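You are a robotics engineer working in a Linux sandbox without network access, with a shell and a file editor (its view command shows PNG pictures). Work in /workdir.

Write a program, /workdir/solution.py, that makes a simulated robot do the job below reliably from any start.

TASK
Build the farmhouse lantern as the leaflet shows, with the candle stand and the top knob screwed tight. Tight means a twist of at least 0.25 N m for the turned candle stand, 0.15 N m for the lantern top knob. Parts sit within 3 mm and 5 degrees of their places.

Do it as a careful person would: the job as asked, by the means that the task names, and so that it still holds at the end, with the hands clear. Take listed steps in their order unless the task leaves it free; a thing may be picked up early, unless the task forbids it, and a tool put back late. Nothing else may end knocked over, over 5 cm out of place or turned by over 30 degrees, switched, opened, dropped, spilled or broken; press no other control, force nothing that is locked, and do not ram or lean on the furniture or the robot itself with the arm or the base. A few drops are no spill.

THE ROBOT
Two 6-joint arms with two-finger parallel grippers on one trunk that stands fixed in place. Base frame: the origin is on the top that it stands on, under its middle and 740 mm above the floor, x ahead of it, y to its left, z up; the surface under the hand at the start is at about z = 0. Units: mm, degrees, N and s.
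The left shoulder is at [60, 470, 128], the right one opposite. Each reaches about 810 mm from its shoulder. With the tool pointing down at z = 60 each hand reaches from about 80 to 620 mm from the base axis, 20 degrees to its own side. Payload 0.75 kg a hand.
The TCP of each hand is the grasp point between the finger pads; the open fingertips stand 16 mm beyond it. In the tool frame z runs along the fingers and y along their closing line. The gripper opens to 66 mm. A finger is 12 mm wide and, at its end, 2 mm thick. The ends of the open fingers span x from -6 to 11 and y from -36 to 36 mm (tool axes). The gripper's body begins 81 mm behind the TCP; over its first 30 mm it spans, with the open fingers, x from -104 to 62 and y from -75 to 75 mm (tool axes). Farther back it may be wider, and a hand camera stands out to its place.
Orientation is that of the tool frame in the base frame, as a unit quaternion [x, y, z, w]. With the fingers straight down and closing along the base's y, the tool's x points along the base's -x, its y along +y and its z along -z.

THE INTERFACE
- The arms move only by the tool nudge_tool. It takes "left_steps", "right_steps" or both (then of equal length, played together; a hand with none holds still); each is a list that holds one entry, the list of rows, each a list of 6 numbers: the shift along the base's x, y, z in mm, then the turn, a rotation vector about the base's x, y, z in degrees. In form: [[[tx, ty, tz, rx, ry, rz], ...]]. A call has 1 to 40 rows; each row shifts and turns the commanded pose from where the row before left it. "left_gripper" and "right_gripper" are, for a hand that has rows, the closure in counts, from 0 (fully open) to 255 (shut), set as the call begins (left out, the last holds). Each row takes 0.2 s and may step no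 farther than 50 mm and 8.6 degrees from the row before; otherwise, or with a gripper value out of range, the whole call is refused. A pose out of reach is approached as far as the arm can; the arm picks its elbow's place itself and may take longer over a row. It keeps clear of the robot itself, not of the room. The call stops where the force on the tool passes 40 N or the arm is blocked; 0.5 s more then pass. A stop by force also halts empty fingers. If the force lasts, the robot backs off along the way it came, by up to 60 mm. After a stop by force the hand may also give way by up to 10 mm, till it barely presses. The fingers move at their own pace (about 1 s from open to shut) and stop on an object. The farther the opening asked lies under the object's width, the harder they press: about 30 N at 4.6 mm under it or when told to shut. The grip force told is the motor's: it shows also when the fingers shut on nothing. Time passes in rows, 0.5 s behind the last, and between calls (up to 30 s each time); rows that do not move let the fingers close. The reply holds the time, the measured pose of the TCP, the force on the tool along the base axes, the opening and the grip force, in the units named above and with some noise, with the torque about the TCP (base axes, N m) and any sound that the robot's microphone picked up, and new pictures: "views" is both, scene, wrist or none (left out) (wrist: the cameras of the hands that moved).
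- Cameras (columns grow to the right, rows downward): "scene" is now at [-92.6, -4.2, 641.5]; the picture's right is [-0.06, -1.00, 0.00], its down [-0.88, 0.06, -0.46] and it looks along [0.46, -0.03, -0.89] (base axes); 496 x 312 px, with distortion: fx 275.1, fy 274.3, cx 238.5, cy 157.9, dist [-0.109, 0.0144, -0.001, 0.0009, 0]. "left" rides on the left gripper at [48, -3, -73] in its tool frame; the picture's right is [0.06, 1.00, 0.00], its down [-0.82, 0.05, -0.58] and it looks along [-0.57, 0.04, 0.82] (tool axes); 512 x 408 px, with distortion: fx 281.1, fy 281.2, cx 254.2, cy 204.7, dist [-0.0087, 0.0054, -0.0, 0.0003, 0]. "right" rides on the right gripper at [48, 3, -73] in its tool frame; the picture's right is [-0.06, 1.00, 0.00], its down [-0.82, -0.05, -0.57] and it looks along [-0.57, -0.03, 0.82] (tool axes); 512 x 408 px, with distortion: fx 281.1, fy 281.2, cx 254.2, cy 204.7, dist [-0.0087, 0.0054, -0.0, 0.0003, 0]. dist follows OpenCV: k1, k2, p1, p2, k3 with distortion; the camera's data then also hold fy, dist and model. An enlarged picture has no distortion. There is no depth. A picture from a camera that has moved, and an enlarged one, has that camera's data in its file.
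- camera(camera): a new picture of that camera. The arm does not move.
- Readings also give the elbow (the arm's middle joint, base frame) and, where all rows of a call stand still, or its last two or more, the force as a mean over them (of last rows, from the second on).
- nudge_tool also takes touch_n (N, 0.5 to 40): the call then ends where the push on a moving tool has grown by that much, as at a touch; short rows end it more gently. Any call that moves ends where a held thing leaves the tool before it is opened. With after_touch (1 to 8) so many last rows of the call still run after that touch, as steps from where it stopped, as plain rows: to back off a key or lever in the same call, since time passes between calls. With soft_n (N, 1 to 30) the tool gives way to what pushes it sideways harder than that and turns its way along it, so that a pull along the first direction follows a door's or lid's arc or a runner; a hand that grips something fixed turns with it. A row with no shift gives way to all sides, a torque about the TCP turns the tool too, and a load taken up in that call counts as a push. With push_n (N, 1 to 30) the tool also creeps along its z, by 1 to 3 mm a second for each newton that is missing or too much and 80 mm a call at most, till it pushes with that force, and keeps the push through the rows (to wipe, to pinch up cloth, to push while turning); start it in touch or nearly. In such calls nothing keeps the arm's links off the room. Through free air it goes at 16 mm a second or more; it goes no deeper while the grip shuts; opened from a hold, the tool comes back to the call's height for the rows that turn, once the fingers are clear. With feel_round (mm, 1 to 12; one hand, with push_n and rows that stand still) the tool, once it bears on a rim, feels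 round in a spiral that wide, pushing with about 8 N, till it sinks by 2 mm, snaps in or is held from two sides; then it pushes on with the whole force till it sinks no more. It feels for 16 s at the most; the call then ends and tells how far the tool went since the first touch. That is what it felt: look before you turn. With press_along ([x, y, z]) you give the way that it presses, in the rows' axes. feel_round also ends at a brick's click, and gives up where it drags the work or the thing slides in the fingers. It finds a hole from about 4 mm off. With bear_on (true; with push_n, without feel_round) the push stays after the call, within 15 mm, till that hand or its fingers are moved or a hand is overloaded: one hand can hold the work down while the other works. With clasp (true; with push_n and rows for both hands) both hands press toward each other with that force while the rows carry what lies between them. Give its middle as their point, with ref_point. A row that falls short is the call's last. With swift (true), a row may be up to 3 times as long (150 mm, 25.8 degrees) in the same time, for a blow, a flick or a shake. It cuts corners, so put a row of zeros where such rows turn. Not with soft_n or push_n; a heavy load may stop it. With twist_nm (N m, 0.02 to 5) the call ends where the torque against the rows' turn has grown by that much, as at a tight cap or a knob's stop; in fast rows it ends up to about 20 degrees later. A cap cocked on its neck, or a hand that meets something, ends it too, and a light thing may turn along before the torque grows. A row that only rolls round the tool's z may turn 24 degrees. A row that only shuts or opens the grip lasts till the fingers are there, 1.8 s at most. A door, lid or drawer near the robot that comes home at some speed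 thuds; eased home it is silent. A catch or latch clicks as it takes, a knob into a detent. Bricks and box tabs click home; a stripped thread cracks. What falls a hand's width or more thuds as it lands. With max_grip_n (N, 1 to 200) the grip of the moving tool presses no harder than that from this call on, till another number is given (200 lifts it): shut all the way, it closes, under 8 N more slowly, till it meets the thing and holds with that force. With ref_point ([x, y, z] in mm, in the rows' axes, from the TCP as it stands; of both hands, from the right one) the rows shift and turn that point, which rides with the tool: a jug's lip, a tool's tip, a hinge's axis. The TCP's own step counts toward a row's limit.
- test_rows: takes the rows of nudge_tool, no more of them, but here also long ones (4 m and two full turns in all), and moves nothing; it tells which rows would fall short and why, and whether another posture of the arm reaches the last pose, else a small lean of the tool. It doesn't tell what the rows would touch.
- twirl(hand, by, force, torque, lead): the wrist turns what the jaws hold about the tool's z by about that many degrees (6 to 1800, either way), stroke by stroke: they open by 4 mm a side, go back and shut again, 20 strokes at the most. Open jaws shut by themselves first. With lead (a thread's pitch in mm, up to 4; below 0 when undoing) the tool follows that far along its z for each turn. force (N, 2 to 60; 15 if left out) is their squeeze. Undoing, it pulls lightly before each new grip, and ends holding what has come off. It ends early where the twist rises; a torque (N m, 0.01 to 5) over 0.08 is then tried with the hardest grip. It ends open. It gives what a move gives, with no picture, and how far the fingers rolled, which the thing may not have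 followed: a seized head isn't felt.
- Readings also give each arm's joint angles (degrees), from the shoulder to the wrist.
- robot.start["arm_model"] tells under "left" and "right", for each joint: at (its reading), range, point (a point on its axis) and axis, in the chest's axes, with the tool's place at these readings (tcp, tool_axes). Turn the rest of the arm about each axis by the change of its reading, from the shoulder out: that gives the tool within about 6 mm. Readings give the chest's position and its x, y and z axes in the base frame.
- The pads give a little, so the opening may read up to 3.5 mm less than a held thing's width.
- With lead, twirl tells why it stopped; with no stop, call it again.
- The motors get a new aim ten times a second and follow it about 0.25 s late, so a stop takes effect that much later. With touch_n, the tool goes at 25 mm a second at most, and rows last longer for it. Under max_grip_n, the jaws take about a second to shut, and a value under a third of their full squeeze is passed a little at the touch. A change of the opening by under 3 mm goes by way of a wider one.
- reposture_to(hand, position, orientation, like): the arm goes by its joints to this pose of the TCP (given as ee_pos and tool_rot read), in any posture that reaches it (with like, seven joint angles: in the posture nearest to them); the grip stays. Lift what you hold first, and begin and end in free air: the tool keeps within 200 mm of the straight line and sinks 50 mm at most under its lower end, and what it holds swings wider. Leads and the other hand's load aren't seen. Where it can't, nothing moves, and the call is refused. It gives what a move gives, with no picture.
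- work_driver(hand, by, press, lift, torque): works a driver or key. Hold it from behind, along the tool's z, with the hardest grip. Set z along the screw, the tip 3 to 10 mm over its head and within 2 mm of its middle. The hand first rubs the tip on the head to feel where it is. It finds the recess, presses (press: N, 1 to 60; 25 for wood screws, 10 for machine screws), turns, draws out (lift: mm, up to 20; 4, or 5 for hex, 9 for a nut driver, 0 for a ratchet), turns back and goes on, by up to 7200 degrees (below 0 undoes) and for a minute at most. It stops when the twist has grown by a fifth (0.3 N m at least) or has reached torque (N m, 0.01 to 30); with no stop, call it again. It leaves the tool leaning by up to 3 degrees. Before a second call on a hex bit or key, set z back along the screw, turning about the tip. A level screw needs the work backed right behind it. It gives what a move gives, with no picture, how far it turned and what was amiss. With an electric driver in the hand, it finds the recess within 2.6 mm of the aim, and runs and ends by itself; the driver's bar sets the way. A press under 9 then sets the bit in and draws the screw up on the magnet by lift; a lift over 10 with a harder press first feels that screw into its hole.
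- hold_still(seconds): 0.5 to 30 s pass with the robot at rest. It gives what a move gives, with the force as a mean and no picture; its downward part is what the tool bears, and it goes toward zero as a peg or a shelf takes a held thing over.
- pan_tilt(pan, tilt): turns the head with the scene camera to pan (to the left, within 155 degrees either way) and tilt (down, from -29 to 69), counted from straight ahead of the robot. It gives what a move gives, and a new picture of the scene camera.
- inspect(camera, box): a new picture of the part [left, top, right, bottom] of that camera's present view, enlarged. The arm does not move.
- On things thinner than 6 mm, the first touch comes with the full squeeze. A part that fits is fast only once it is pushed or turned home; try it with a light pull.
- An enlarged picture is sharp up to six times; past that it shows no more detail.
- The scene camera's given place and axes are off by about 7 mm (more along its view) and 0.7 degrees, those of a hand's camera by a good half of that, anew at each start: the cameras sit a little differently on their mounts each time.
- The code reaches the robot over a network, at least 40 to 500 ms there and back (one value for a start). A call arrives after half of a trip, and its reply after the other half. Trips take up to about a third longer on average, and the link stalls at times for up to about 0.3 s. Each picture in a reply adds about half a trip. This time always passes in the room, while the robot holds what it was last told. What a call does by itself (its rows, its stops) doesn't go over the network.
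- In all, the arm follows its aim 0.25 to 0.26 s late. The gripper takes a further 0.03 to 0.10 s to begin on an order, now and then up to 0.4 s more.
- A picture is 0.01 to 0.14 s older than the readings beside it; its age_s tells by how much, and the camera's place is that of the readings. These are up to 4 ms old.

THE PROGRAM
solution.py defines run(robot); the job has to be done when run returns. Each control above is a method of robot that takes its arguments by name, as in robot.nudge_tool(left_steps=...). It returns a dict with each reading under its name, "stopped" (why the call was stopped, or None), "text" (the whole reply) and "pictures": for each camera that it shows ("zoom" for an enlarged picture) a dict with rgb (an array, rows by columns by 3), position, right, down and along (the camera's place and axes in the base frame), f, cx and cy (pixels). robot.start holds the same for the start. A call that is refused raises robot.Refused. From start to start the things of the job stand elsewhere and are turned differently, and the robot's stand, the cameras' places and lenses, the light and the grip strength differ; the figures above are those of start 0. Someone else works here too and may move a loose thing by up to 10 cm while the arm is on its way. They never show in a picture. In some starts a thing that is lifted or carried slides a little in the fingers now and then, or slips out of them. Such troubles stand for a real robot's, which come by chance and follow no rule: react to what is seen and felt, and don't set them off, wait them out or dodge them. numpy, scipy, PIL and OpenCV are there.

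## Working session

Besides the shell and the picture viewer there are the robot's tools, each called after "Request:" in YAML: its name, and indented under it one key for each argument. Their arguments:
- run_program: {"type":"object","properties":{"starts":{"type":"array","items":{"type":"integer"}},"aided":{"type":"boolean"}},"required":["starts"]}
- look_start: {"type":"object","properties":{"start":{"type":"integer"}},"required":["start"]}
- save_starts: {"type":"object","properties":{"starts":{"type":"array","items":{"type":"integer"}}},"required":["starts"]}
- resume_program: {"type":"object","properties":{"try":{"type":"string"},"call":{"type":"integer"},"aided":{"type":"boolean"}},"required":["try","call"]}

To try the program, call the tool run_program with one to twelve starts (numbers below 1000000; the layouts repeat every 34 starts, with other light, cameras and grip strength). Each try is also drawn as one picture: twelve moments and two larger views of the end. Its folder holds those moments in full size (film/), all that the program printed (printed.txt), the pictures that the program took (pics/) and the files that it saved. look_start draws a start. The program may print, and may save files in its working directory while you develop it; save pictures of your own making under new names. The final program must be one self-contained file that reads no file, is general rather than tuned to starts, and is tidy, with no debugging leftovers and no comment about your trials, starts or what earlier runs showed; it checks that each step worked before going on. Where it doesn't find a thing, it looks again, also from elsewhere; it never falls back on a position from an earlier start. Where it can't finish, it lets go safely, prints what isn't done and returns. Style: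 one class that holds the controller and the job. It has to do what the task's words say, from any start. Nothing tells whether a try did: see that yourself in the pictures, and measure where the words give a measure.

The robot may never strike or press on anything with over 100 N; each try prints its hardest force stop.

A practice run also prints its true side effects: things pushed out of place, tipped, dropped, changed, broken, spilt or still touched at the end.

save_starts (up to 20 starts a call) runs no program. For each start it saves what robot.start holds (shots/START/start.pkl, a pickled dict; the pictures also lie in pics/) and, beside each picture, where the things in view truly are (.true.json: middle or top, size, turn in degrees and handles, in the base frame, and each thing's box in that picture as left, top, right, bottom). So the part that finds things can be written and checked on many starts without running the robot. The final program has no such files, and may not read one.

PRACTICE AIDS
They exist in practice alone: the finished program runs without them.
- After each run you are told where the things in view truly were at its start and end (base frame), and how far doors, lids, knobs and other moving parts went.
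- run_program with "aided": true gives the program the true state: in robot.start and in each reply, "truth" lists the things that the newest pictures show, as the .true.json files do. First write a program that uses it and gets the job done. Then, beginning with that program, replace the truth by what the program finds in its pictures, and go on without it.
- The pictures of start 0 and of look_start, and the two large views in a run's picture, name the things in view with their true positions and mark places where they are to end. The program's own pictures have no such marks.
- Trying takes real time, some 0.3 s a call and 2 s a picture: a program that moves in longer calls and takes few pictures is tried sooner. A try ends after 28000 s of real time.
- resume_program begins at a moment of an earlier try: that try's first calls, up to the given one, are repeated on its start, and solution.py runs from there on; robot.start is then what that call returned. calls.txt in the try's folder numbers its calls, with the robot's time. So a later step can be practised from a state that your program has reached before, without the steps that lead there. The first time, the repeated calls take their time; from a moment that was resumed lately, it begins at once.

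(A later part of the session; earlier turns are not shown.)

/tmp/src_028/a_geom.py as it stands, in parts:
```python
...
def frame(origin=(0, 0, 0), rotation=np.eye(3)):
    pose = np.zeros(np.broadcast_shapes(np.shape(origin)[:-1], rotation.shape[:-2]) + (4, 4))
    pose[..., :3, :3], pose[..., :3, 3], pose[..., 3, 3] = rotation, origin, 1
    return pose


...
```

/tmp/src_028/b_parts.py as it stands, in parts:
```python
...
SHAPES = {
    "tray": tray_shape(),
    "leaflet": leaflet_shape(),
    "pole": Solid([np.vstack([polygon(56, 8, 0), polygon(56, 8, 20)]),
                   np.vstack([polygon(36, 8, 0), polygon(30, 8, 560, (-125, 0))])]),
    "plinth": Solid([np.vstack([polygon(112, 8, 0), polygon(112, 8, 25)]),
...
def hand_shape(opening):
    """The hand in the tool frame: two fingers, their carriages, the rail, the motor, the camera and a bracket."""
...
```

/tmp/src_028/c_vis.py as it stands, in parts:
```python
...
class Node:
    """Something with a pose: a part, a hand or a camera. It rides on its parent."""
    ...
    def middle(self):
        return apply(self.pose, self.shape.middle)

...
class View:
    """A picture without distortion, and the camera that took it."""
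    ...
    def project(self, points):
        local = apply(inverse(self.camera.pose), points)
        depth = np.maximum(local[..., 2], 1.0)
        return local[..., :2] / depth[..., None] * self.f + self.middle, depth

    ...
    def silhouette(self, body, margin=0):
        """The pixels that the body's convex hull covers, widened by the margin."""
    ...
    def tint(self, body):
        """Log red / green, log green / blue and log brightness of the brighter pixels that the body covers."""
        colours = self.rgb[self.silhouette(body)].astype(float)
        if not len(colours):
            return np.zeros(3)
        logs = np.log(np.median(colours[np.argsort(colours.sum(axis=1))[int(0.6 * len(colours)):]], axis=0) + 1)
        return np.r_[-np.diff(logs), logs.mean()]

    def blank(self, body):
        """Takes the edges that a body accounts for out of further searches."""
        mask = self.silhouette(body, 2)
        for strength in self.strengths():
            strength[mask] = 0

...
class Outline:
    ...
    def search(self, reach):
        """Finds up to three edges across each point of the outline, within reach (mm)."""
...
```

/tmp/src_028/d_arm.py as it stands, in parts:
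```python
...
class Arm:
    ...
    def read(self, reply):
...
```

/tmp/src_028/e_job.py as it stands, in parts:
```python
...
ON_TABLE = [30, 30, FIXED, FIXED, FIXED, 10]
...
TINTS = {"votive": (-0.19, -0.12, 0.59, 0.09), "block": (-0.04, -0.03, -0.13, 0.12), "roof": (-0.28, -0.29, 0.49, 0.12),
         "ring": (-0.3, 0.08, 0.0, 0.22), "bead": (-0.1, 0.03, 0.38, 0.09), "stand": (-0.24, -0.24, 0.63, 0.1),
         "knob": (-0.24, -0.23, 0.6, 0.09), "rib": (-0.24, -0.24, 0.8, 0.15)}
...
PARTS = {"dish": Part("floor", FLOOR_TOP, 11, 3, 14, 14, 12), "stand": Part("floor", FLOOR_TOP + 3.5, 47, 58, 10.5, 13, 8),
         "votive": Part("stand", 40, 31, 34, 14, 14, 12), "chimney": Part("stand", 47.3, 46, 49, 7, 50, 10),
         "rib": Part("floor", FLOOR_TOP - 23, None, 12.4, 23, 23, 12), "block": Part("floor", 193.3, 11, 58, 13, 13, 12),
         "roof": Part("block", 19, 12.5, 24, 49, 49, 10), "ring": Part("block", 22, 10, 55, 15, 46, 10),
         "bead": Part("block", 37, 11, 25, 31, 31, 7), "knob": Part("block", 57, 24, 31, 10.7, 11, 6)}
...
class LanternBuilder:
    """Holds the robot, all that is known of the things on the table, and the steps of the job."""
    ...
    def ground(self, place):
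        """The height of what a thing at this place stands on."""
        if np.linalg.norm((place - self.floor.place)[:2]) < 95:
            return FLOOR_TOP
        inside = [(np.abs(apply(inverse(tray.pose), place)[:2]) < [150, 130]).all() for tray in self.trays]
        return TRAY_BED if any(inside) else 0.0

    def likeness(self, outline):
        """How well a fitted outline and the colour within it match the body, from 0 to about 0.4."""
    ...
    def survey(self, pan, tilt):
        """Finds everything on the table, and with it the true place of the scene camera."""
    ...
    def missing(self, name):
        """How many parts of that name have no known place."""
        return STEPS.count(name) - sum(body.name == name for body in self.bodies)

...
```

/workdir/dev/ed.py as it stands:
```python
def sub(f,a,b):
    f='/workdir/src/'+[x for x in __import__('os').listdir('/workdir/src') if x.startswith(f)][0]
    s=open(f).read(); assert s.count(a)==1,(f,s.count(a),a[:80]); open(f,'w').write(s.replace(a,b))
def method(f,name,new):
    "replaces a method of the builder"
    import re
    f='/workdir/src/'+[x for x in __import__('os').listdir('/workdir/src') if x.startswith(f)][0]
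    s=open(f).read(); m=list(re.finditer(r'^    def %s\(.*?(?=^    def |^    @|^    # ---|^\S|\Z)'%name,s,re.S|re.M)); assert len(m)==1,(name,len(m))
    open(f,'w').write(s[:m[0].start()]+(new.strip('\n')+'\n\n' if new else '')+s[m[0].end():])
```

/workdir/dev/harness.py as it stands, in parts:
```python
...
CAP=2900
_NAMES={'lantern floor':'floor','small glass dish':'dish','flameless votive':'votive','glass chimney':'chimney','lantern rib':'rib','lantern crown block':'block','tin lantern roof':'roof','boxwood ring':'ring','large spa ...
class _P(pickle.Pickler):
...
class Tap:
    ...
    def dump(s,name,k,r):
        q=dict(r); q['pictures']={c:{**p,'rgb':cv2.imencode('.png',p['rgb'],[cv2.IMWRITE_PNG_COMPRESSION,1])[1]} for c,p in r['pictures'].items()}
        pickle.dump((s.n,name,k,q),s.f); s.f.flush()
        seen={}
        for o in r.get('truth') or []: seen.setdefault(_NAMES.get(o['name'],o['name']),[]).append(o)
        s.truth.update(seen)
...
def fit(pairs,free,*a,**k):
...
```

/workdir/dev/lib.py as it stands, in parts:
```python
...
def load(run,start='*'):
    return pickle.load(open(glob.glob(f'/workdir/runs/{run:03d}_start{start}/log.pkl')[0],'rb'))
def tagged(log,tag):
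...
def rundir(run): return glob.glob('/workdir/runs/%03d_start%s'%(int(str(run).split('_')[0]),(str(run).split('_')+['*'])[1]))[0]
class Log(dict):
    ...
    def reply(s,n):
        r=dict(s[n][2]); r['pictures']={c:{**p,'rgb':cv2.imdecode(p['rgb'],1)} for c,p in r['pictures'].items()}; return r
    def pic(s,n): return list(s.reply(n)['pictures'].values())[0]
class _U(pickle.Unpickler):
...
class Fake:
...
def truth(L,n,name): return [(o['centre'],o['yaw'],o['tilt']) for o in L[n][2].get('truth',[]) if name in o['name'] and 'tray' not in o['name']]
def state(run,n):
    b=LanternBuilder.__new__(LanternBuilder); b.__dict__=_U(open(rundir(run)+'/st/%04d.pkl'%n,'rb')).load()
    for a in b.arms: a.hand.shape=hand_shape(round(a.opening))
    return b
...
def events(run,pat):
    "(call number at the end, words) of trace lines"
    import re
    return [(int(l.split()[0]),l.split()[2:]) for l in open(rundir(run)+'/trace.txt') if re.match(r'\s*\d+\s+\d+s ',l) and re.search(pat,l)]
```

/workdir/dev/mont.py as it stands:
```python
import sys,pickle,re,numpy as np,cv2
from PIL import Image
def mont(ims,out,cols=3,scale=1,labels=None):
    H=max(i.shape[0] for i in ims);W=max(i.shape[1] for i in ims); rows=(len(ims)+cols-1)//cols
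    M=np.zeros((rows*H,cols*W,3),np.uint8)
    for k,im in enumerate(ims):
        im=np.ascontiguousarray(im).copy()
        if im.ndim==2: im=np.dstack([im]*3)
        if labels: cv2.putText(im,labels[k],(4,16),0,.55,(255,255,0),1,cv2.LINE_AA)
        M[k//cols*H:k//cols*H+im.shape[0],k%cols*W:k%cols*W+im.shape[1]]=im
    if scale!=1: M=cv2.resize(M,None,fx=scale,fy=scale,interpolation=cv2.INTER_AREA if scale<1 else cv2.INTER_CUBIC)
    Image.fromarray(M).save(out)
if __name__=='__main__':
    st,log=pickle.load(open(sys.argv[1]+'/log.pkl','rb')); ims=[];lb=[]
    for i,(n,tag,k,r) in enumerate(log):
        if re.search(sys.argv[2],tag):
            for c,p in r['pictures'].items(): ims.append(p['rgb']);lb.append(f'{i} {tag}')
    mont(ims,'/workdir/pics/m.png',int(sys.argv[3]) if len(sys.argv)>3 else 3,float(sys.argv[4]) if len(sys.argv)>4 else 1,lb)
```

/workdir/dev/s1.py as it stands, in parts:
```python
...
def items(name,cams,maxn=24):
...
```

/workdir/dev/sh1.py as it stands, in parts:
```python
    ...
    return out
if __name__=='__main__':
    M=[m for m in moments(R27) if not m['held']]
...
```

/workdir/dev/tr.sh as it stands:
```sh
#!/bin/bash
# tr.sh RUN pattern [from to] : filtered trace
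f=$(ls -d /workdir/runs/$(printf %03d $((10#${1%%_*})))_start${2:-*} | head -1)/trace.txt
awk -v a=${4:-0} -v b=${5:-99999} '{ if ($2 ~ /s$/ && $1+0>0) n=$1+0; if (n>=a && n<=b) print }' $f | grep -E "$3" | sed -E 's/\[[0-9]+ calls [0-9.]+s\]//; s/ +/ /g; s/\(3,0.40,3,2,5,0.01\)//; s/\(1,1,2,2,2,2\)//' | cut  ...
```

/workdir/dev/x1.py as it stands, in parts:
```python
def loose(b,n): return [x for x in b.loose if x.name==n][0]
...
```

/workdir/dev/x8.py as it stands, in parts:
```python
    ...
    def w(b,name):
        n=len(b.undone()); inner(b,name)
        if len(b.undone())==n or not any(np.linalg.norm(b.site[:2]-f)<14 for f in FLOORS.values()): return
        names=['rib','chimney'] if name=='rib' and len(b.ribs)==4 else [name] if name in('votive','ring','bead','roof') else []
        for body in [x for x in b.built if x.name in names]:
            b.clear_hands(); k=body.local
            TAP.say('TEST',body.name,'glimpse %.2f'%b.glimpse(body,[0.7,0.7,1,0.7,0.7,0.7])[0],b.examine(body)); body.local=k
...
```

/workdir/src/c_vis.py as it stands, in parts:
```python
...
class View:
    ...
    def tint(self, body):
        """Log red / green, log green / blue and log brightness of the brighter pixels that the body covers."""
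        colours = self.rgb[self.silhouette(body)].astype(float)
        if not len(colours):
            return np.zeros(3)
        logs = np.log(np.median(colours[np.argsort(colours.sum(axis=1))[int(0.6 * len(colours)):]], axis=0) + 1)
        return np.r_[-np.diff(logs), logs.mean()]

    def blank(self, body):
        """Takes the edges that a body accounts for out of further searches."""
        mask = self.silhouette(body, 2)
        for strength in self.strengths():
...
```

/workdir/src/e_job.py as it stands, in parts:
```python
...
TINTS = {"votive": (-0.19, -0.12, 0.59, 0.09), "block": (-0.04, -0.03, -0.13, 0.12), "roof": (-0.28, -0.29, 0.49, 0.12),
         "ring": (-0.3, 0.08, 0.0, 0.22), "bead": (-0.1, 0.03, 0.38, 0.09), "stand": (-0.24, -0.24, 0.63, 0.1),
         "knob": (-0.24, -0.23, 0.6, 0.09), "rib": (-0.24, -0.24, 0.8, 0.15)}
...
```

View /workdir/pics/m.png

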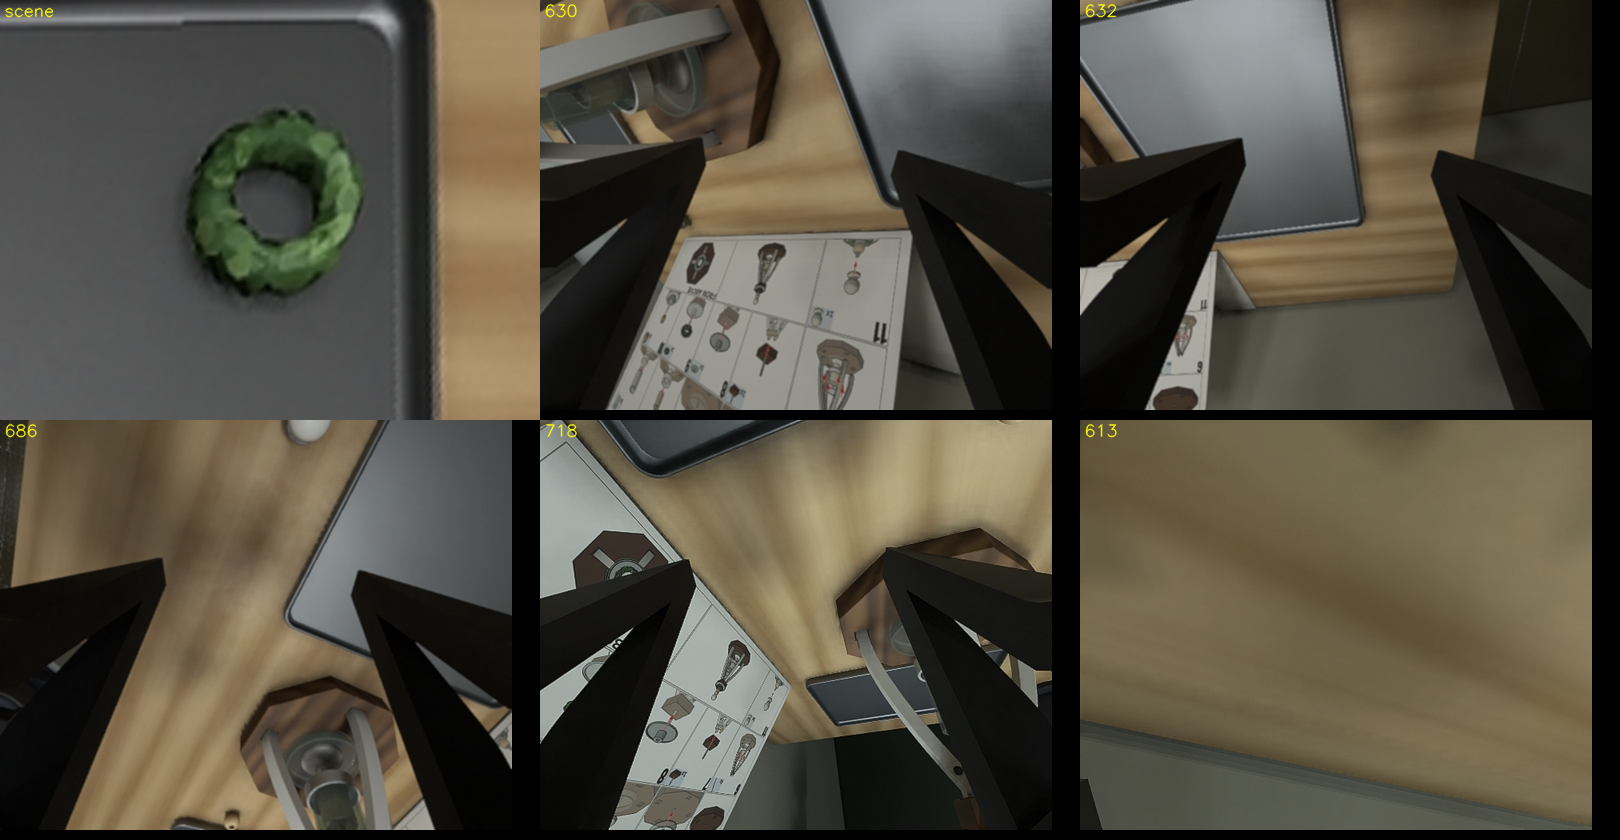

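```bash
cd /workdir/dev; cat > sv1.py <<'E'
# survey views of logged runs -> /tmp/sv/<run>.pkl (builder state after the survey + overview picture + truth)
from lib import *
import re
os.makedirs('/tmp/sv',exist_ok=True)
NM={'lantern floor':'floor','small glass dish':'dish','flameless votive':'votive','glass chimney':'chimney','lantern rib':'rib','lantern crown block':'block','tin lantern roof':'roof','boxwood ring':'ring','large spacer bead':'bead','turned candle stand':'stand','lantern top knob':'knob'}
class P(pickle.Pickler):
    def persistent_id(s,o):
        if isinstance(o,type) and o.__name__ in('Node','Arm','View'): return ('c',o.__name__)
        if isinstance(o,(Lathe,Solid)): return ('s',next((k for k,v in SHAPES.items() if v is o),None))
def head(d,m):
    f=open(d+'/log.pkl','rb'); L=Log.__new__(Log)
    for _ in range(m):
        n,name,k,r=pickle.load(f); L[n]=(name,k,r)
    return L
if __name__=='__main__':
  for d in sorted(glob.glob('/workdir/runs/02[4678]_start*')+glob.glob('/workdir/runs/0[3-9]?_start*')+glob.glob('/workdir/runs/029_start*'))[int(sys.argv[1])::2]:
    name=d.split('/')[-1].replace('start','')
    if os.path.exists('/tmp/sv/%s.pkl'%name): continue
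    L=head(d,16); R=Fake(L,1); R.start=L.reply(0)
    b=LanternBuilder(R); views=[]; ov=b.overview
    def o(): r=ov(); views.append(r[0]); return r
    b.overview=o
    try: b.survey(0,58)
    except AssertionError as e: print(name,'mismatch',e); continue
    T=[(NM[o['name']],np.array(o['centre'])) for o in L[0][2].get('truth',[]) if o['name'] in NM]
    v=views[0]; v._strengths=None
    del b.overview; b.robot=None
    P(open('/tmp/sv/%s.pkl'%name,'wb')).dump((b.__dict__,v,T))
    print(name,[n for n in PARTS if b.missing(n)],flush=True)
E
(python3 sv1.py 0 > /tmp/a0.txt 2>&1 & python3 sv1.py 1 > /tmp/a1.txt 2>&1; wait); cat /tmp/a0.txt /tmp/a1.txt | sort | tr '\n' ';'
```

```text
024_1 [];024_2 [];024_4 [];024_5 [];026_1 [];026_10 [];026_2 [];026_3 [];026_4 [];026_6 [];026_7 [];026_8 [];026_9 [];027_0 [];027_11 [];027_12 [];027_3 [];027_4 [];027_5 [];027_6 [];027_9 [];028_10 [];028_13 [];028_14 [];028_15 ['ring'];028_16 [];028_36 [];028_38 [];028_45 [];028_7 [];028_8 [];
```

```bash
cd /workdir/dev; cat > sv2.py <<'E'
from lib import *
from lib import _U
def loadsv(f):
    d,v,T=_U(open(f,'rb')).load(); b=LanternBuilder.__new__(LanternBuilder); b.__dict__=d
    for a in b.arms: a.hand.shape=hand_shape(round(a.opening))
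    return b,v,T
if __name__=='__main__':
  rows=collections.defaultdict(list)
  for f in sorted(glob.glob('/tmp/sv/*.pkl')):
    b,v,T=loadsv(f); nm=os.path.basename(f)[:-4]
    if nm=='028_15': b.loose.append(Node('ring',frame([460.5,-423.1,4]),SHAPES['ring']))
    for body in b.loose:
        o=fit([(v,body)],{body:ON_TABLE},widths=(1.2,.6))[0]
        err=min([np.linalg.norm((c-body.middle)[:2]) for n,c in T if n==body.name]+[99])
        t=v.tint(body)-b.casts['scene']
        rows[body.name].append((b.likeness(o),o.strength,o.support,*t,err,b.ground(body.middle),nm))
  for n,r in rows.items():
    A=np.array([x[:-1] for x in r]); print(n,len(A),'like min/med',A[:,0].min().round(2),np.median(A[:,0]).round(2),'tint',np.median(A[:,3:6],0),'sd',A[:,3:6].std(0), TINTS.get(n))
    for x in sorted(r)[:(31 if n=='ring' else 3)]: print('    ',np.array(x[:-1]),x[-1])
E
python3 sv2.py
```

```text
rib 124 like min/med 0.39 0.44 tint [-0.24 -0.24  0.8 ] sd [0.01 0.01 0.03] (-0.24, -0.24, 0.8, 0.15)
     [ 0.39  0.32  0.79 -0.23 -0.25  0.75  4.11  4.  ] 026_10
     [ 0.39  0.32  0.8  -0.23 -0.25  0.75  4.17  4.  ] 028_10
     [ 0.39  0.32  0.74 -0.24 -0.25  0.72 10.76  4.  ] 028_13
stand 31 like min/med 0.4 0.42 tint [-0.24 -0.24  0.65] sd [0.01 0.01 0.06] (-0.24, -0.24, 0.63, 0.1)
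     [ 0.4   0.33  0.82 -0.23 -0.23  0.71  8.75  4.  ] 026_9
     [ 0.4   0.33  0.82 -0.23 -0.24  0.72  6.72  4.  ] 027_9
     [ 0.4   0.34  0.8  -0.25 -0.25  0.74  9.28  4.  ] 028_8
roof 31 like min/med 0.41 0.48 tint [-0.28 -0.29  0.51] sd [0.01 0.01 0.08] (-0.28, -0.29, 0.49, 0.12)
     [ 0.41  0.35  0.84 -0.27 -0.28  0.63  5.22  0.  ] 028_16
     [ 0.41  0.38  0.92 -0.28 -0.29  0.26 18.33  0.  ] 028_13
     [ 0.42  0.36  0.82 -0.28 -0.29  0.62  5.31  0.  ] 027_12
block 31 like min/med 0.38 0.42 tint [-0.04 -0.02 -0.12] sd [0.02 0.02 0.02] (-0.04, -0.03, -0.13, 0.12)
     [ 0.38  0.34  0.87  0.02 -0.01 -0.1   6.64  0.  ] 026_3
     [ 0.38  0.32  0.81 -0.03 -0.06 -0.19  7.68  0.  ] 028_15
     [ 0.4   0.34  0.87  0.01 -0.01 -0.1   6.64  0.  ] 027_3
votive 31 like min/med 0.21 0.39 tint [-0.19 -0.11  0.64] sd [0.01 0.02 0.1 ] (-0.19, -0.12, 0.59, 0.09)
     [ 0.21  0.3   0.81 -0.16 -0.07  0.4   8.91  0.  ] 026_9
     [ 0.23  0.32  0.82 -0.16 -0.08  0.38  5.35  0.  ] 027_9
     [ 0.26  0.28  0.76 -0.18 -0.09  0.4  10.35  0.  ] 026_7
dish 31 like min/med 0.23 0.28 tint [-0.3  -0.24 -0.01] sd [0.04 0.06 0.1 ] None
     [ 0.23  0.23  0.71 -0.3  -0.24 -0.06  9.52  4.  ] 026_2
     [ 0.24  0.24  0.72 -0.3  -0.24 -0.06  9.42  4.  ] 024_2
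     [ 0.24  0.24  0.71 -0.31 -0.24 -0.06  7.61  4.  ] 028_36
chimney 31 like min/med 0.25 0.31 tint [-0.17  0.    0.05] sd [0.07 0.09 0.1 ] None
     [ 0.25  0.25  0.73 -0.18 -0.01 -0.08 10.71  0.  ] 028_7
     [ 0.26  0.26  0.72 -0.19 -0.01 -0.08 11.23  0.  ] 026_7
     [ 0.26  0.26  0.67 -0.17  0.01  0.05  5.16  0.  ] 024_1
ring 31 like min/med 0.1 0.25 tint [-0.31  0.08 -0.03] sd [0.07 0.07 0.1 ] (-0.3, 0.08, 0.0, 0.22)
     [ 0.1   0.19  0.67 -0.53  0.09 -0.17 10.19  4.  ] 028_15
     [ 0.14  0.18  0.58 -0.49  0.06 -0.06  6.43  4.  ] 027_12
     [ 0.14  0.19  0.46 -0.37  0.24 -0.25  7.86  0.  ] 027_5
     [ 0.16  0.19  0.49 -0.35  0.24 -0.23  9.6   0.  ] 024_5
     [ 0.18  0.22  0.66 -0.37 -0.09 -0.03  8.1   4.  ] 028_8
     [ 0.18  0.15  0.43 -0.3   0.11 -0.16 10.27  0.  ] 026_6
     [ 0.18  0.22  0.67 -0.36 -0.09 -0.03  9.31  4.  ] 026_8
     [ 0.19  0.17  0.5  -0.36  0.17 -0.13  8.01  0.  ] 027_6
     [ 0.22  0.21  0.69 -0.4  -0.    0.06  7.14  4.  ] 027_3
     [ 0.23  0.21  0.68 -0.39 -0.01  0.06  7.12  4.  ] 026_3
     [ 0.23  0.19  0.62 -0.31  0.1  -0.03  3.77  0.  ] 028_38
     [ 0.24  0.2   0.58 -0.32  0.1   0.07  5.55  0.  ] 028_16
     [ 0.24  0.2   0.58 -0.27  0.12  0.07  5.86  0.  ] 027_9
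     [ 0.24  0.21  0.56 -0.33  0.16 -0.15  7.04  0.  ] 026_2
     [ 0.24  0.21  0.56 -0.33  0.16 -0.15  6.95  0.  ] 024_2
     [ 0.25  0.2   0.58 -0.32  0.12 -0.04 10.28  0.  ] 027_4
     [ 0.25  0.21  0.55 -0.31  0.11 -0.03  7.75  0.  ] 026_4
     [ 0.25  0.21  0.58 -0.32  0.11 -0.04 11.1   0.  ] 024_4
     [ 0.26  0.22  0.55 -0.34  0.16 -0.15  4.82  0.  ] 028_36
     [ 0.26  0.22  0.55 -0.27  0.11  0.08  8.13  0.  ] 026_9
     [ 0.26  0.22  0.49 -0.27  0.06 -0.02  9.28  0.  ] 024_1
     [ 0.26  0.22  0.57 -0.28  0.08 -0.03 11.42  0.  ] 028_13
     [ 0.26  0.22  0.49 -0.27  0.04  0.05  2.16  0.  ] 027_0
     [ 0.27  0.22  0.45 -0.28  0.05 -0.02 12.34  0.  ] 026_1
     [ 0.27  0.23  0.59 -0.25  0.08 -0.08  5.37  0.  ] 028_10
     [ 0.27  0.23  0.59 -0.25  0.08 -0.08  5.37  0.  ] 026_10
     [ 0.3   0.25  0.65 -0.24  0.04  0.05  9.9   0.  ] 027_11
     [ 0.3   0.25  0.66 -0.25  0.07  0.09  7.13  0.  ] 028_7
     [ 0.3   0.26  0.63 -0.24  0.04  0.05 13.39  0.  ] 028_45
     [ 0.3   0.25  0.66 -0.25  0.07  0.09  7.36  0.  ] 026_7
     [ 0.3   0.26  0.69 -0.24  0.04  0.11  7.4   0.  ] 028_14
knob 31 like min/med 0.15 0.35 tint [-0.24 -0.23  0.69] sd [0.01 0.01 0.11] (-0.24, -0.23, 0.6, 0.09)
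     [ 0.15  0.15  0.43 -0.23 -0.23  0.39  9.88  0.  ] 027_5
     [ 0.16  0.17  0.47 -0.23 -0.23  0.39  8.91  0.  ] 024_5
     [ 0.3   0.27  0.79 -0.24 -0.25  0.75  3.14  0.  ] 027_0
bead 31 like min/med 0.13 0.25 tint [-0.09  0.04  0.38] sd [0.01 0.02 0.08] (-0.1, 0.03, 0.38, 0.09)
     [ 0.13  0.11  0.33 -0.1   0.05  0.44 99.    0.  ] 027_4
     [ 0.18  0.15  0.28 -0.11  0.01  0.49 10.7   0.  ] 028_7
     [ 0.2   0.2   0.64 -0.08  0.07  0.25 10.19  0.  ] 027_5
```

```bash
cd /workdir/dev; python3 - <<'E'
from ed import *
sub('c','''        """Log red / green, log green / blue and log brightness of the brighter pixels that the body covers."""
        colours = self.rgb[self.silhouette(body)].astype(float)
        if not len(colours):
            return np.zeros(3)
        logs = np.log(np.median(colours[np.argsort(colours.sum(axis=1))[int(0.6 * len(colours)):]], axis=0) + 1)
        return np.r_[-np.diff(logs), logs.mean()]
''','''        """Log red / green, log green / blue and log brightness of the brighter pixels that the body covers.

        Of foliage, the greener pixels count instead."""
        colours = np.log(self.rgb[self.silhouette(body)] + 1.0)
        if not len(colours):
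            return np.zeros(3)
        order = np.argsort(colours @ ([-1, 1, 0] if body.shape.rough else [1, 1, 1]))
        logs = np.median(colours[order[int(0.6 * len(colours)):]], axis=0)
        return np.r_[-np.diff(logs), logs.mean()]
''')
E
grep -n "rough" ../src/a_geom.py ../src/b_parts.py; python3 sv2.py | grep -v '^     ' ; python3 sv2.py | grep -A31 '^ring' | sort -k5 -n | cut -c1-70 | sed -n '1,4p;28,32p'
```

```text
../src/a_geom.py:102:    a third entry marks a corner that shows as a ring. A rough one keeps to its profile only that closely."""
../src/a_geom.py:104:    def __init__(self, profile, clear=False, rough=0.0, pitch=2.0, fewest=16):
../src/a_geom.py:107:        self.clear, self.rough = clear, rough
../src/a_geom.py:175:        self.margin, self.rough = margin, 0.0
../src/b_parts.py:84:    "ring": Lathe([(20.8 + 6.5 * np.cos(a), 6.9 + 6.6 * np.sin(a)) for a in np.radians(range(-90, 270, 30))], rough=0.7),
rib 124 like min/med 0.39 0.44 tint [-0.24 -0.24  0.8 ] sd [0.01 0.01 0.03] (-0.24, -0.24, 0.8, 0.15)
stand 31 like min/med 0.4 0.42 tint [-0.24 -0.24  0.65] sd [0.01 0.01 0.06] (-0.24, -0.24, 0.63, 0.1)
roof 31 like min/med 0.41 0.48 tint [-0.28 -0.29  0.51] sd [0.01 0.01 0.08] (-0.28, -0.29, 0.49, 0.12)
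block 31 like min/med 0.38 0.42 tint [-0.04 -0.02 -0.12] sd [0.02 0.02 0.02] (-0.04, -0.03, -0.13, 0.12)
votive 31 like min/med 0.22 0.39 tint [-0.19 -0.11  0.64] sd [0.01 0.02 0.1 ] (-0.19, -0.12, 0.59, 0.09)
dish 31 like min/med 0.23 0.28 tint [-0.3  -0.24 -0.01] sd [0.04 0.06 0.1 ] None
chimney 31 like min/med 0.25 0.31 tint [-0.17  0.    0.05] sd [0.07 0.09 0.1 ] None
ring 31 like min/med 0.01 0.02 tint [-0.6   0.34 -0.54] sd [0.02 0.03 0.1 ] (-0.3, 0.08, 0.0, 0.22)
knob 31 like min/med 0.15 0.35 tint [-0.24 -0.23  0.69] sd [0.01 0.01 0.11] (-0.24, -0.23, 0.6, 0.09)
bead 31 like min/med 0.13 0.25 tint [-0.09  0.04  0.38] sd [0.01 0.02 0.08] (-0.1, 0.03, 0.38, 0.09)
     [ 0.01  0.18  0.58 -0.65  0.34 -0.62  6.43  4.  ] 027_12
     [ 0.01  0.19  0.67 -0.64  0.37 -0.77 10.19  4.  ] 028_15
     [ 0.01  0.21  0.68 -0.63  0.38 -0.53  7.12  4.  ] 026_3
     [ 0.01  0.21  0.69 -0.63  0.4  -0.54  7.14  4.  ] 027_3
     [ 0.02  0.2   0.58 -0.58  0.32 -0.38  5.86  0.  ] 027_9
     [ 0.02  0.22  0.57 -0.58  0.31 -0.48 11.42  0.  ] 028_13
     [ 0.02  0.21  0.56 -0.57  0.35 -0.54  6.95  0.  ] 024_2
     [ 0.03  0.22  0.49 -0.57  0.27 -0.42  9.28  0.  ] 024_1
ring 31 like min/med 0.01 0.02 tint [-0.6   0.34 -0.54] sd [0.02 0.03 
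```

```bash
cd /workdir/dev; python3 - <<'E'
from ed import *
sub('e','"ring": (-0.3, 0.08, 0.0, 0.22)','"ring": (-0.6, 0.34, -0.54, 0.16)')
E
cat > sv3.py <<'E'
from sv2 import *
for f in sorted(glob.glob('/tmp/sv/02[78]*.pkl'))[int(sys.argv[1])::2]:
    b,v,T=loadsv(f); nm=os.path.basename(f)[:-4]
    if nm=='028_15': b.loose.append(Node('ring',frame([460.5,-423.1,4]),SHAPES['ring']))
    for body in b.bodies:
        if body.name not in('tray','pole'): v.blank(body)
    out=[]
    for name in ('votive','dish','chimney','ring','knob','bead'):
        l,c=b.search(v,name); out.append('%s %.2f'%(name[:4],l)+(str(c.middle[:2].round()) if l>.1 else ''))
    print(nm,*out,flush=True)
E
(python3 sv3.py 0 > /tmp/a0.txt 2>&1 & python3 sv3.py 1 > /tmp/a1.txt 2>&1; wait); cat /tmp/a0.txt /tmp/a1.txt | sort;  W=400 ./tr.sh 27 4 'survey' 0 100
```

```text
027_0 voti 0.01 dish 0.09 chim 0.14[ 424. -124.] ring 0.00 knob 0.00 bead 0.11[ 357. -122.]
027_11 voti 0.01 dish 0.09 chim 0.10 ring 0.00 knob 0.07 bead 0.09
027_12 voti 0.01 dish 0.08 chim 0.08 ring 0.00 knob 0.00 bead 0.10
027_3 voti 0.00 dish 0.08 chim 0.08 ring 0.00 knob 0.11[231. 123.] bead 0.09
027_4 voti 0.04 dish 0.07 chim 0.11[267. -64.] ring 0.00 knob 0.11[553. 200.] bead 0.11[260. -73.]
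027_5 voti 0.01 dish 0.11[280. -58.] chim 0.08 ring 0.00 knob 0.00 bead 0.10[236. 242.]
027_6 voti 0.01 dish 0.07 chim 0.07 ring 0.00 knob 0.05 bead 0.10[323. 131.]
027_9 voti 0.01 dish 0.06 chim 0.09 ring 0.00 knob 0.00 bead 0.15[259. 136.]
028_10 voti 0.02 dish 0.11[287. -56.] chim 0.08 ring 0.00 knob 0.01 bead 0.10
028_13 voti 0.02 dish 0.09 chim 0.12[352. -83.] ring 0.00 knob 0.08 bead 0.11[401. -79.]
028_14 voti 0.01 dish 0.07 chim 0.09 ring 0.00 knob 0.00 bead 0.14[407. -67.]
028_15 voti 0.01 dish 0.07 chim 0.08 ring 0.00 knob 0.05 bead 0.10[233. 133.]
028_16 voti 0.03 dish 0.06 chim 0.07 ring 0.00 knob 0.10[ 181. -162.] bead 0.10[327. 188.]
028_36 voti 0.01 dish 0.07 chim 0.08 ring 0.00 knob 0.07 bead 0.13[237. 236.]
028_38 voti 0.01 dish 0.07 chim 0.12[279. -66.] ring 0.00 knob 0.09 bead 0.12[311. 197.]
028_45 voti 0.03 dish 0.08 chim 0.08 ring 0.00 knob 0.03 bead 0.12[ 61. 331.]
028_7 voti 0.02 dish 0.05 chim 0.08 ring 0.00 knob 0.04 bead 0.10[316. 224.]
028_8 voti 0.01 dish 0.07 chim 0.08 ring 0.00 knob 0.10[ 151. -151.] bead 0.11[319. 159.]
 14 6s survey 0 58 -> rib[362. 289. 12.]/90 rib[353. 337. 12.]/90 rib[361. 384. 12.]/90 rib[353. 431. 12.]/90 stan[ 437. -299. 31.]/0 roof[ 299. -269. 13.]/0 bloc[ 340. -157. 14.]/0 voti[ 159. -368. 29.]/0 dish[ 448. -172. 12.]/0 chim[ 95. -171. 31.]/0 ring[ 348. -406. 7.]/0 knob[362. 539. 20.]/0 bead[299. 197. 10.]/0 MISSING []
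```

```bash
cd /workdir/dev; cat > sv4.py <<'E'
# true and false likeness in scouting pictures
from lib import *
NM={'dish':'dish','votive':'votive','chimney':'chimney','ring':'ring','knob':'knob','bead':'bead'}
run=sys.argv[1]; L=Log(run)
sts=sorted(int(os.path.basename(f)[:4]) for f in glob.glob(rundir(run)+'/st/[0-9]*.pkl'))
seen=[]
for n in sorted(L):
    name,k,r=L[n]
    if name=='inspect' and k['camera']!='scene' and k['box'][2]-k['box'][0]>500 and L[n-1][0]=='nudge_tool' and n>55:
        j=np.array(L[n-1][2][k['camera']+'_joint angles'])
        tr=[w for m,w in events(run,'.') if m==n]
        if not any(w[0] in('search','scout') for w in tr): continue
        if any(np.abs(j-s).max()<6 for s in seen): continue
        seen.append(j)
        b=state(run,min([s for s in sts if s>=n]+[sts[-1]]))
        for a in b.arms: a.bias=np.zeros(6); a.read(L[n-1][2])
        arm=b.arms[k['camera']=='right']; b.lost={}; b.ghosts=[]
        out=[]
        for nm in NM:
            v=View(L.pic(n),Node(arm.name,arm.camera.pose))
            keep=b.loose; b.loose=[x for x in keep if x.name!=nm]
            for body in b.bodies:
                if body.name not in('tray','pole'): v.blank(body)
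            l,c=b.search(v,nm); b.loose=keep
            t=[x for m in range(n,0,-1) for x in truth(L,m,nm)][:1] if c else []
            err=np.linalg.norm((c.middle-t[0][0])[:2]) if t else 999
            out.append('%s %.2f%s'%(nm[:4],l,'T' if err<22 else ' '))
        print(run,n,arm.name[0],*out,flush=True)
E
(for r in 028_15 026_7 026_3; do python3 sv4.py $r; done > /tmp/a0.txt 2>&1 & for r in 027_4 026_8 026_10 026_6 026_9; do python3 sv4.py $r; done > /tmp/a1.txt 2>&1; wait); cat /tmp/a0.txt /tmp/a1.txt
```

```text
028_15 60 l dish 0.16  voti 0.25T chim 0.12  ring 0.01  knob 0.09  bead 0.13 
028_15 630 l dish 0.04  voti 0.03  chim 0.06  ring 0.00  knob 0.05  bead 0.11 
028_15 632 l dish 0.12  voti 0.03  chim 0.11  ring 0.01  knob 0.08  bead 0.11 
028_15 686 l dish 0.03  voti 0.06  chim 0.06  ring 0.00  knob 0.39T bead 0.26T
028_15 718 r dish 0.15  voti 0.05  chim 0.09  ring 0.02  knob 0.07  bead 0.23 
026_7 98 l dish 0.09  voti 0.04  chim 0.08  ring 0.01  knob 0.12  bead 0.16 
026_7 213 l dish 0.08  voti 0.08  chim 0.11  ring 0.02  knob 0.07  bead 0.11 
027_4 407 l dish 0.09  voti 0.07  chim 0.14  ring 0.01  knob 0.14  bead 0.15 
027_4 409 l dish 0.10  voti 0.04  chim 0.19  ring 0.02  knob 0.36T bead 0.16 
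027_4 667 l dish 0.12  voti 0.07  chim 0.11  ring 0.11T knob 0.12  bead 0.17 
027_4 671 l dish 0.14  voti 0.04  chim 0.11  ring 0.15T knob 0.08  bead 0.10 
027_4 675 r dish 0.13  voti 0.08  chim 0.10  ring 0.02  knob 0.01  bead 0.12 
027_4 677 r dish 0.09  voti 0.07  chim 0.10  ring 0.27T knob 0.08  bead 0.09 
026_8 355 l dish 0.16  voti 0.03  chim 0.13  ring 0.01  knob 0.15T bead 0.12 
026_8 357 l dish 0.16  voti 0.03  chim 0.15  ring 0.01  knob 0.08  bead 0.12 
026_8 359 l dish 0.25T voti 0.22T chim 0.14  ring 0.00  knob 0.26T bead 0.13T
026_10 222 l dish 0.15  voti 0.04  chim 0.10  ring 0.01  knob 0.10  bead 0.15 
026_6 1191 l dish 0.18  voti 0.12  chim 0.21  ring 0.01  knob 0.18  bead 0.20 
026_6 1229 l dish 0.08  voti 0.08  chim 0.12  ring 0.01  knob 0.04  bead 0.12 
026_6 1231 l dish 0.10  voti 0.04  chim 0.12  ring 0.01  knob 0.07  bead 0.11 
026_9 995 l dish 0.06  voti 0.02  chim 0.08  ring 0.01  knob 0.09  bead 0.15 
026_9 997 l dish 0.09  voti 0.13  chim 0.11  ring 0.01  knob 0.06  bead 0.15 
026_9 999 l dish 0.07  voti 0.06  chim 0.22  ring 0.01  knob 0.14  bead 0.11 
026_9 1002 r dish 0.13  voti 0.02  chim 0.14  ring 0.01  knob 0.02  bead 0.17 
026_9 1006 r dish 0.13  voti 0.06  chim 0.10  ring 0.01  knob 0.11T bead 0.10 
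026_9 1034 l dish 0.15  voti 0.09  chim 0.15  ring 0.01  knob 0.13  bead 0.19 
```

```bash
cd /workdir/dev; cat > /tmp/q4.py <<'E'
import sys; sys.path.insert(0,'/workdir/dev')
from sv2 import *
ims=[];labs=[]
for nm,places in (('027_4',[(636,-243),(299,197)]),('028_38',[(646,-240)]),('026_4',[(646,-240)]),('028_7',[(405,-22)]),('027_9',[(259,136)]),('028_14',[(407,-67)]),('027_5',[None])):
    b,v,T=loadsv('/tmp/sv/%s.pkl'%nm)
    bead=[x for x in b.loose if x.name=='bead'][0]
    for p in places:
        p=bead.middle[:2] if p is None else p
        px=v.project(np.array([*p,10.]))[0].astype(int)
        ims.append(cv2.resize(v.rgb[px[1]-45:px[1]+45,px[0]-45:px[0]+45],None,fx=4,fy=4,interpolation=cv2.INTER_CUBIC)); labs.append(nm+str(np.round(p)))
    print(nm,bead.middle,b.likeness(fit([(v,bead)],{bead:ON_TABLE},widths=(1.2,.6))[0]))
mont(ims,'/workdir/pics/m.png',4,1.0,labs)
E
python3 /tmp/q4.py
```

```text
027_4 [298.97 197.36  10.  ] 0.1321727948793573
028_38 [ 642.75 -244.23   10.  ] 0.2769280614546016
026_4 [ 639.73 -236.74   10.  ] 0.26233282756025955
028_7 [411.17 -30.55  10.  ] 0.17720858096419845
027_9 [439.35 -86.45  10.  ] 0.27756555216443607
028_14 [ 329.03 -257.51   14.  ] 0.3383050667360365
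027_5 [ 539.15 -433.73   10.  ] 0.1995900260392565
```

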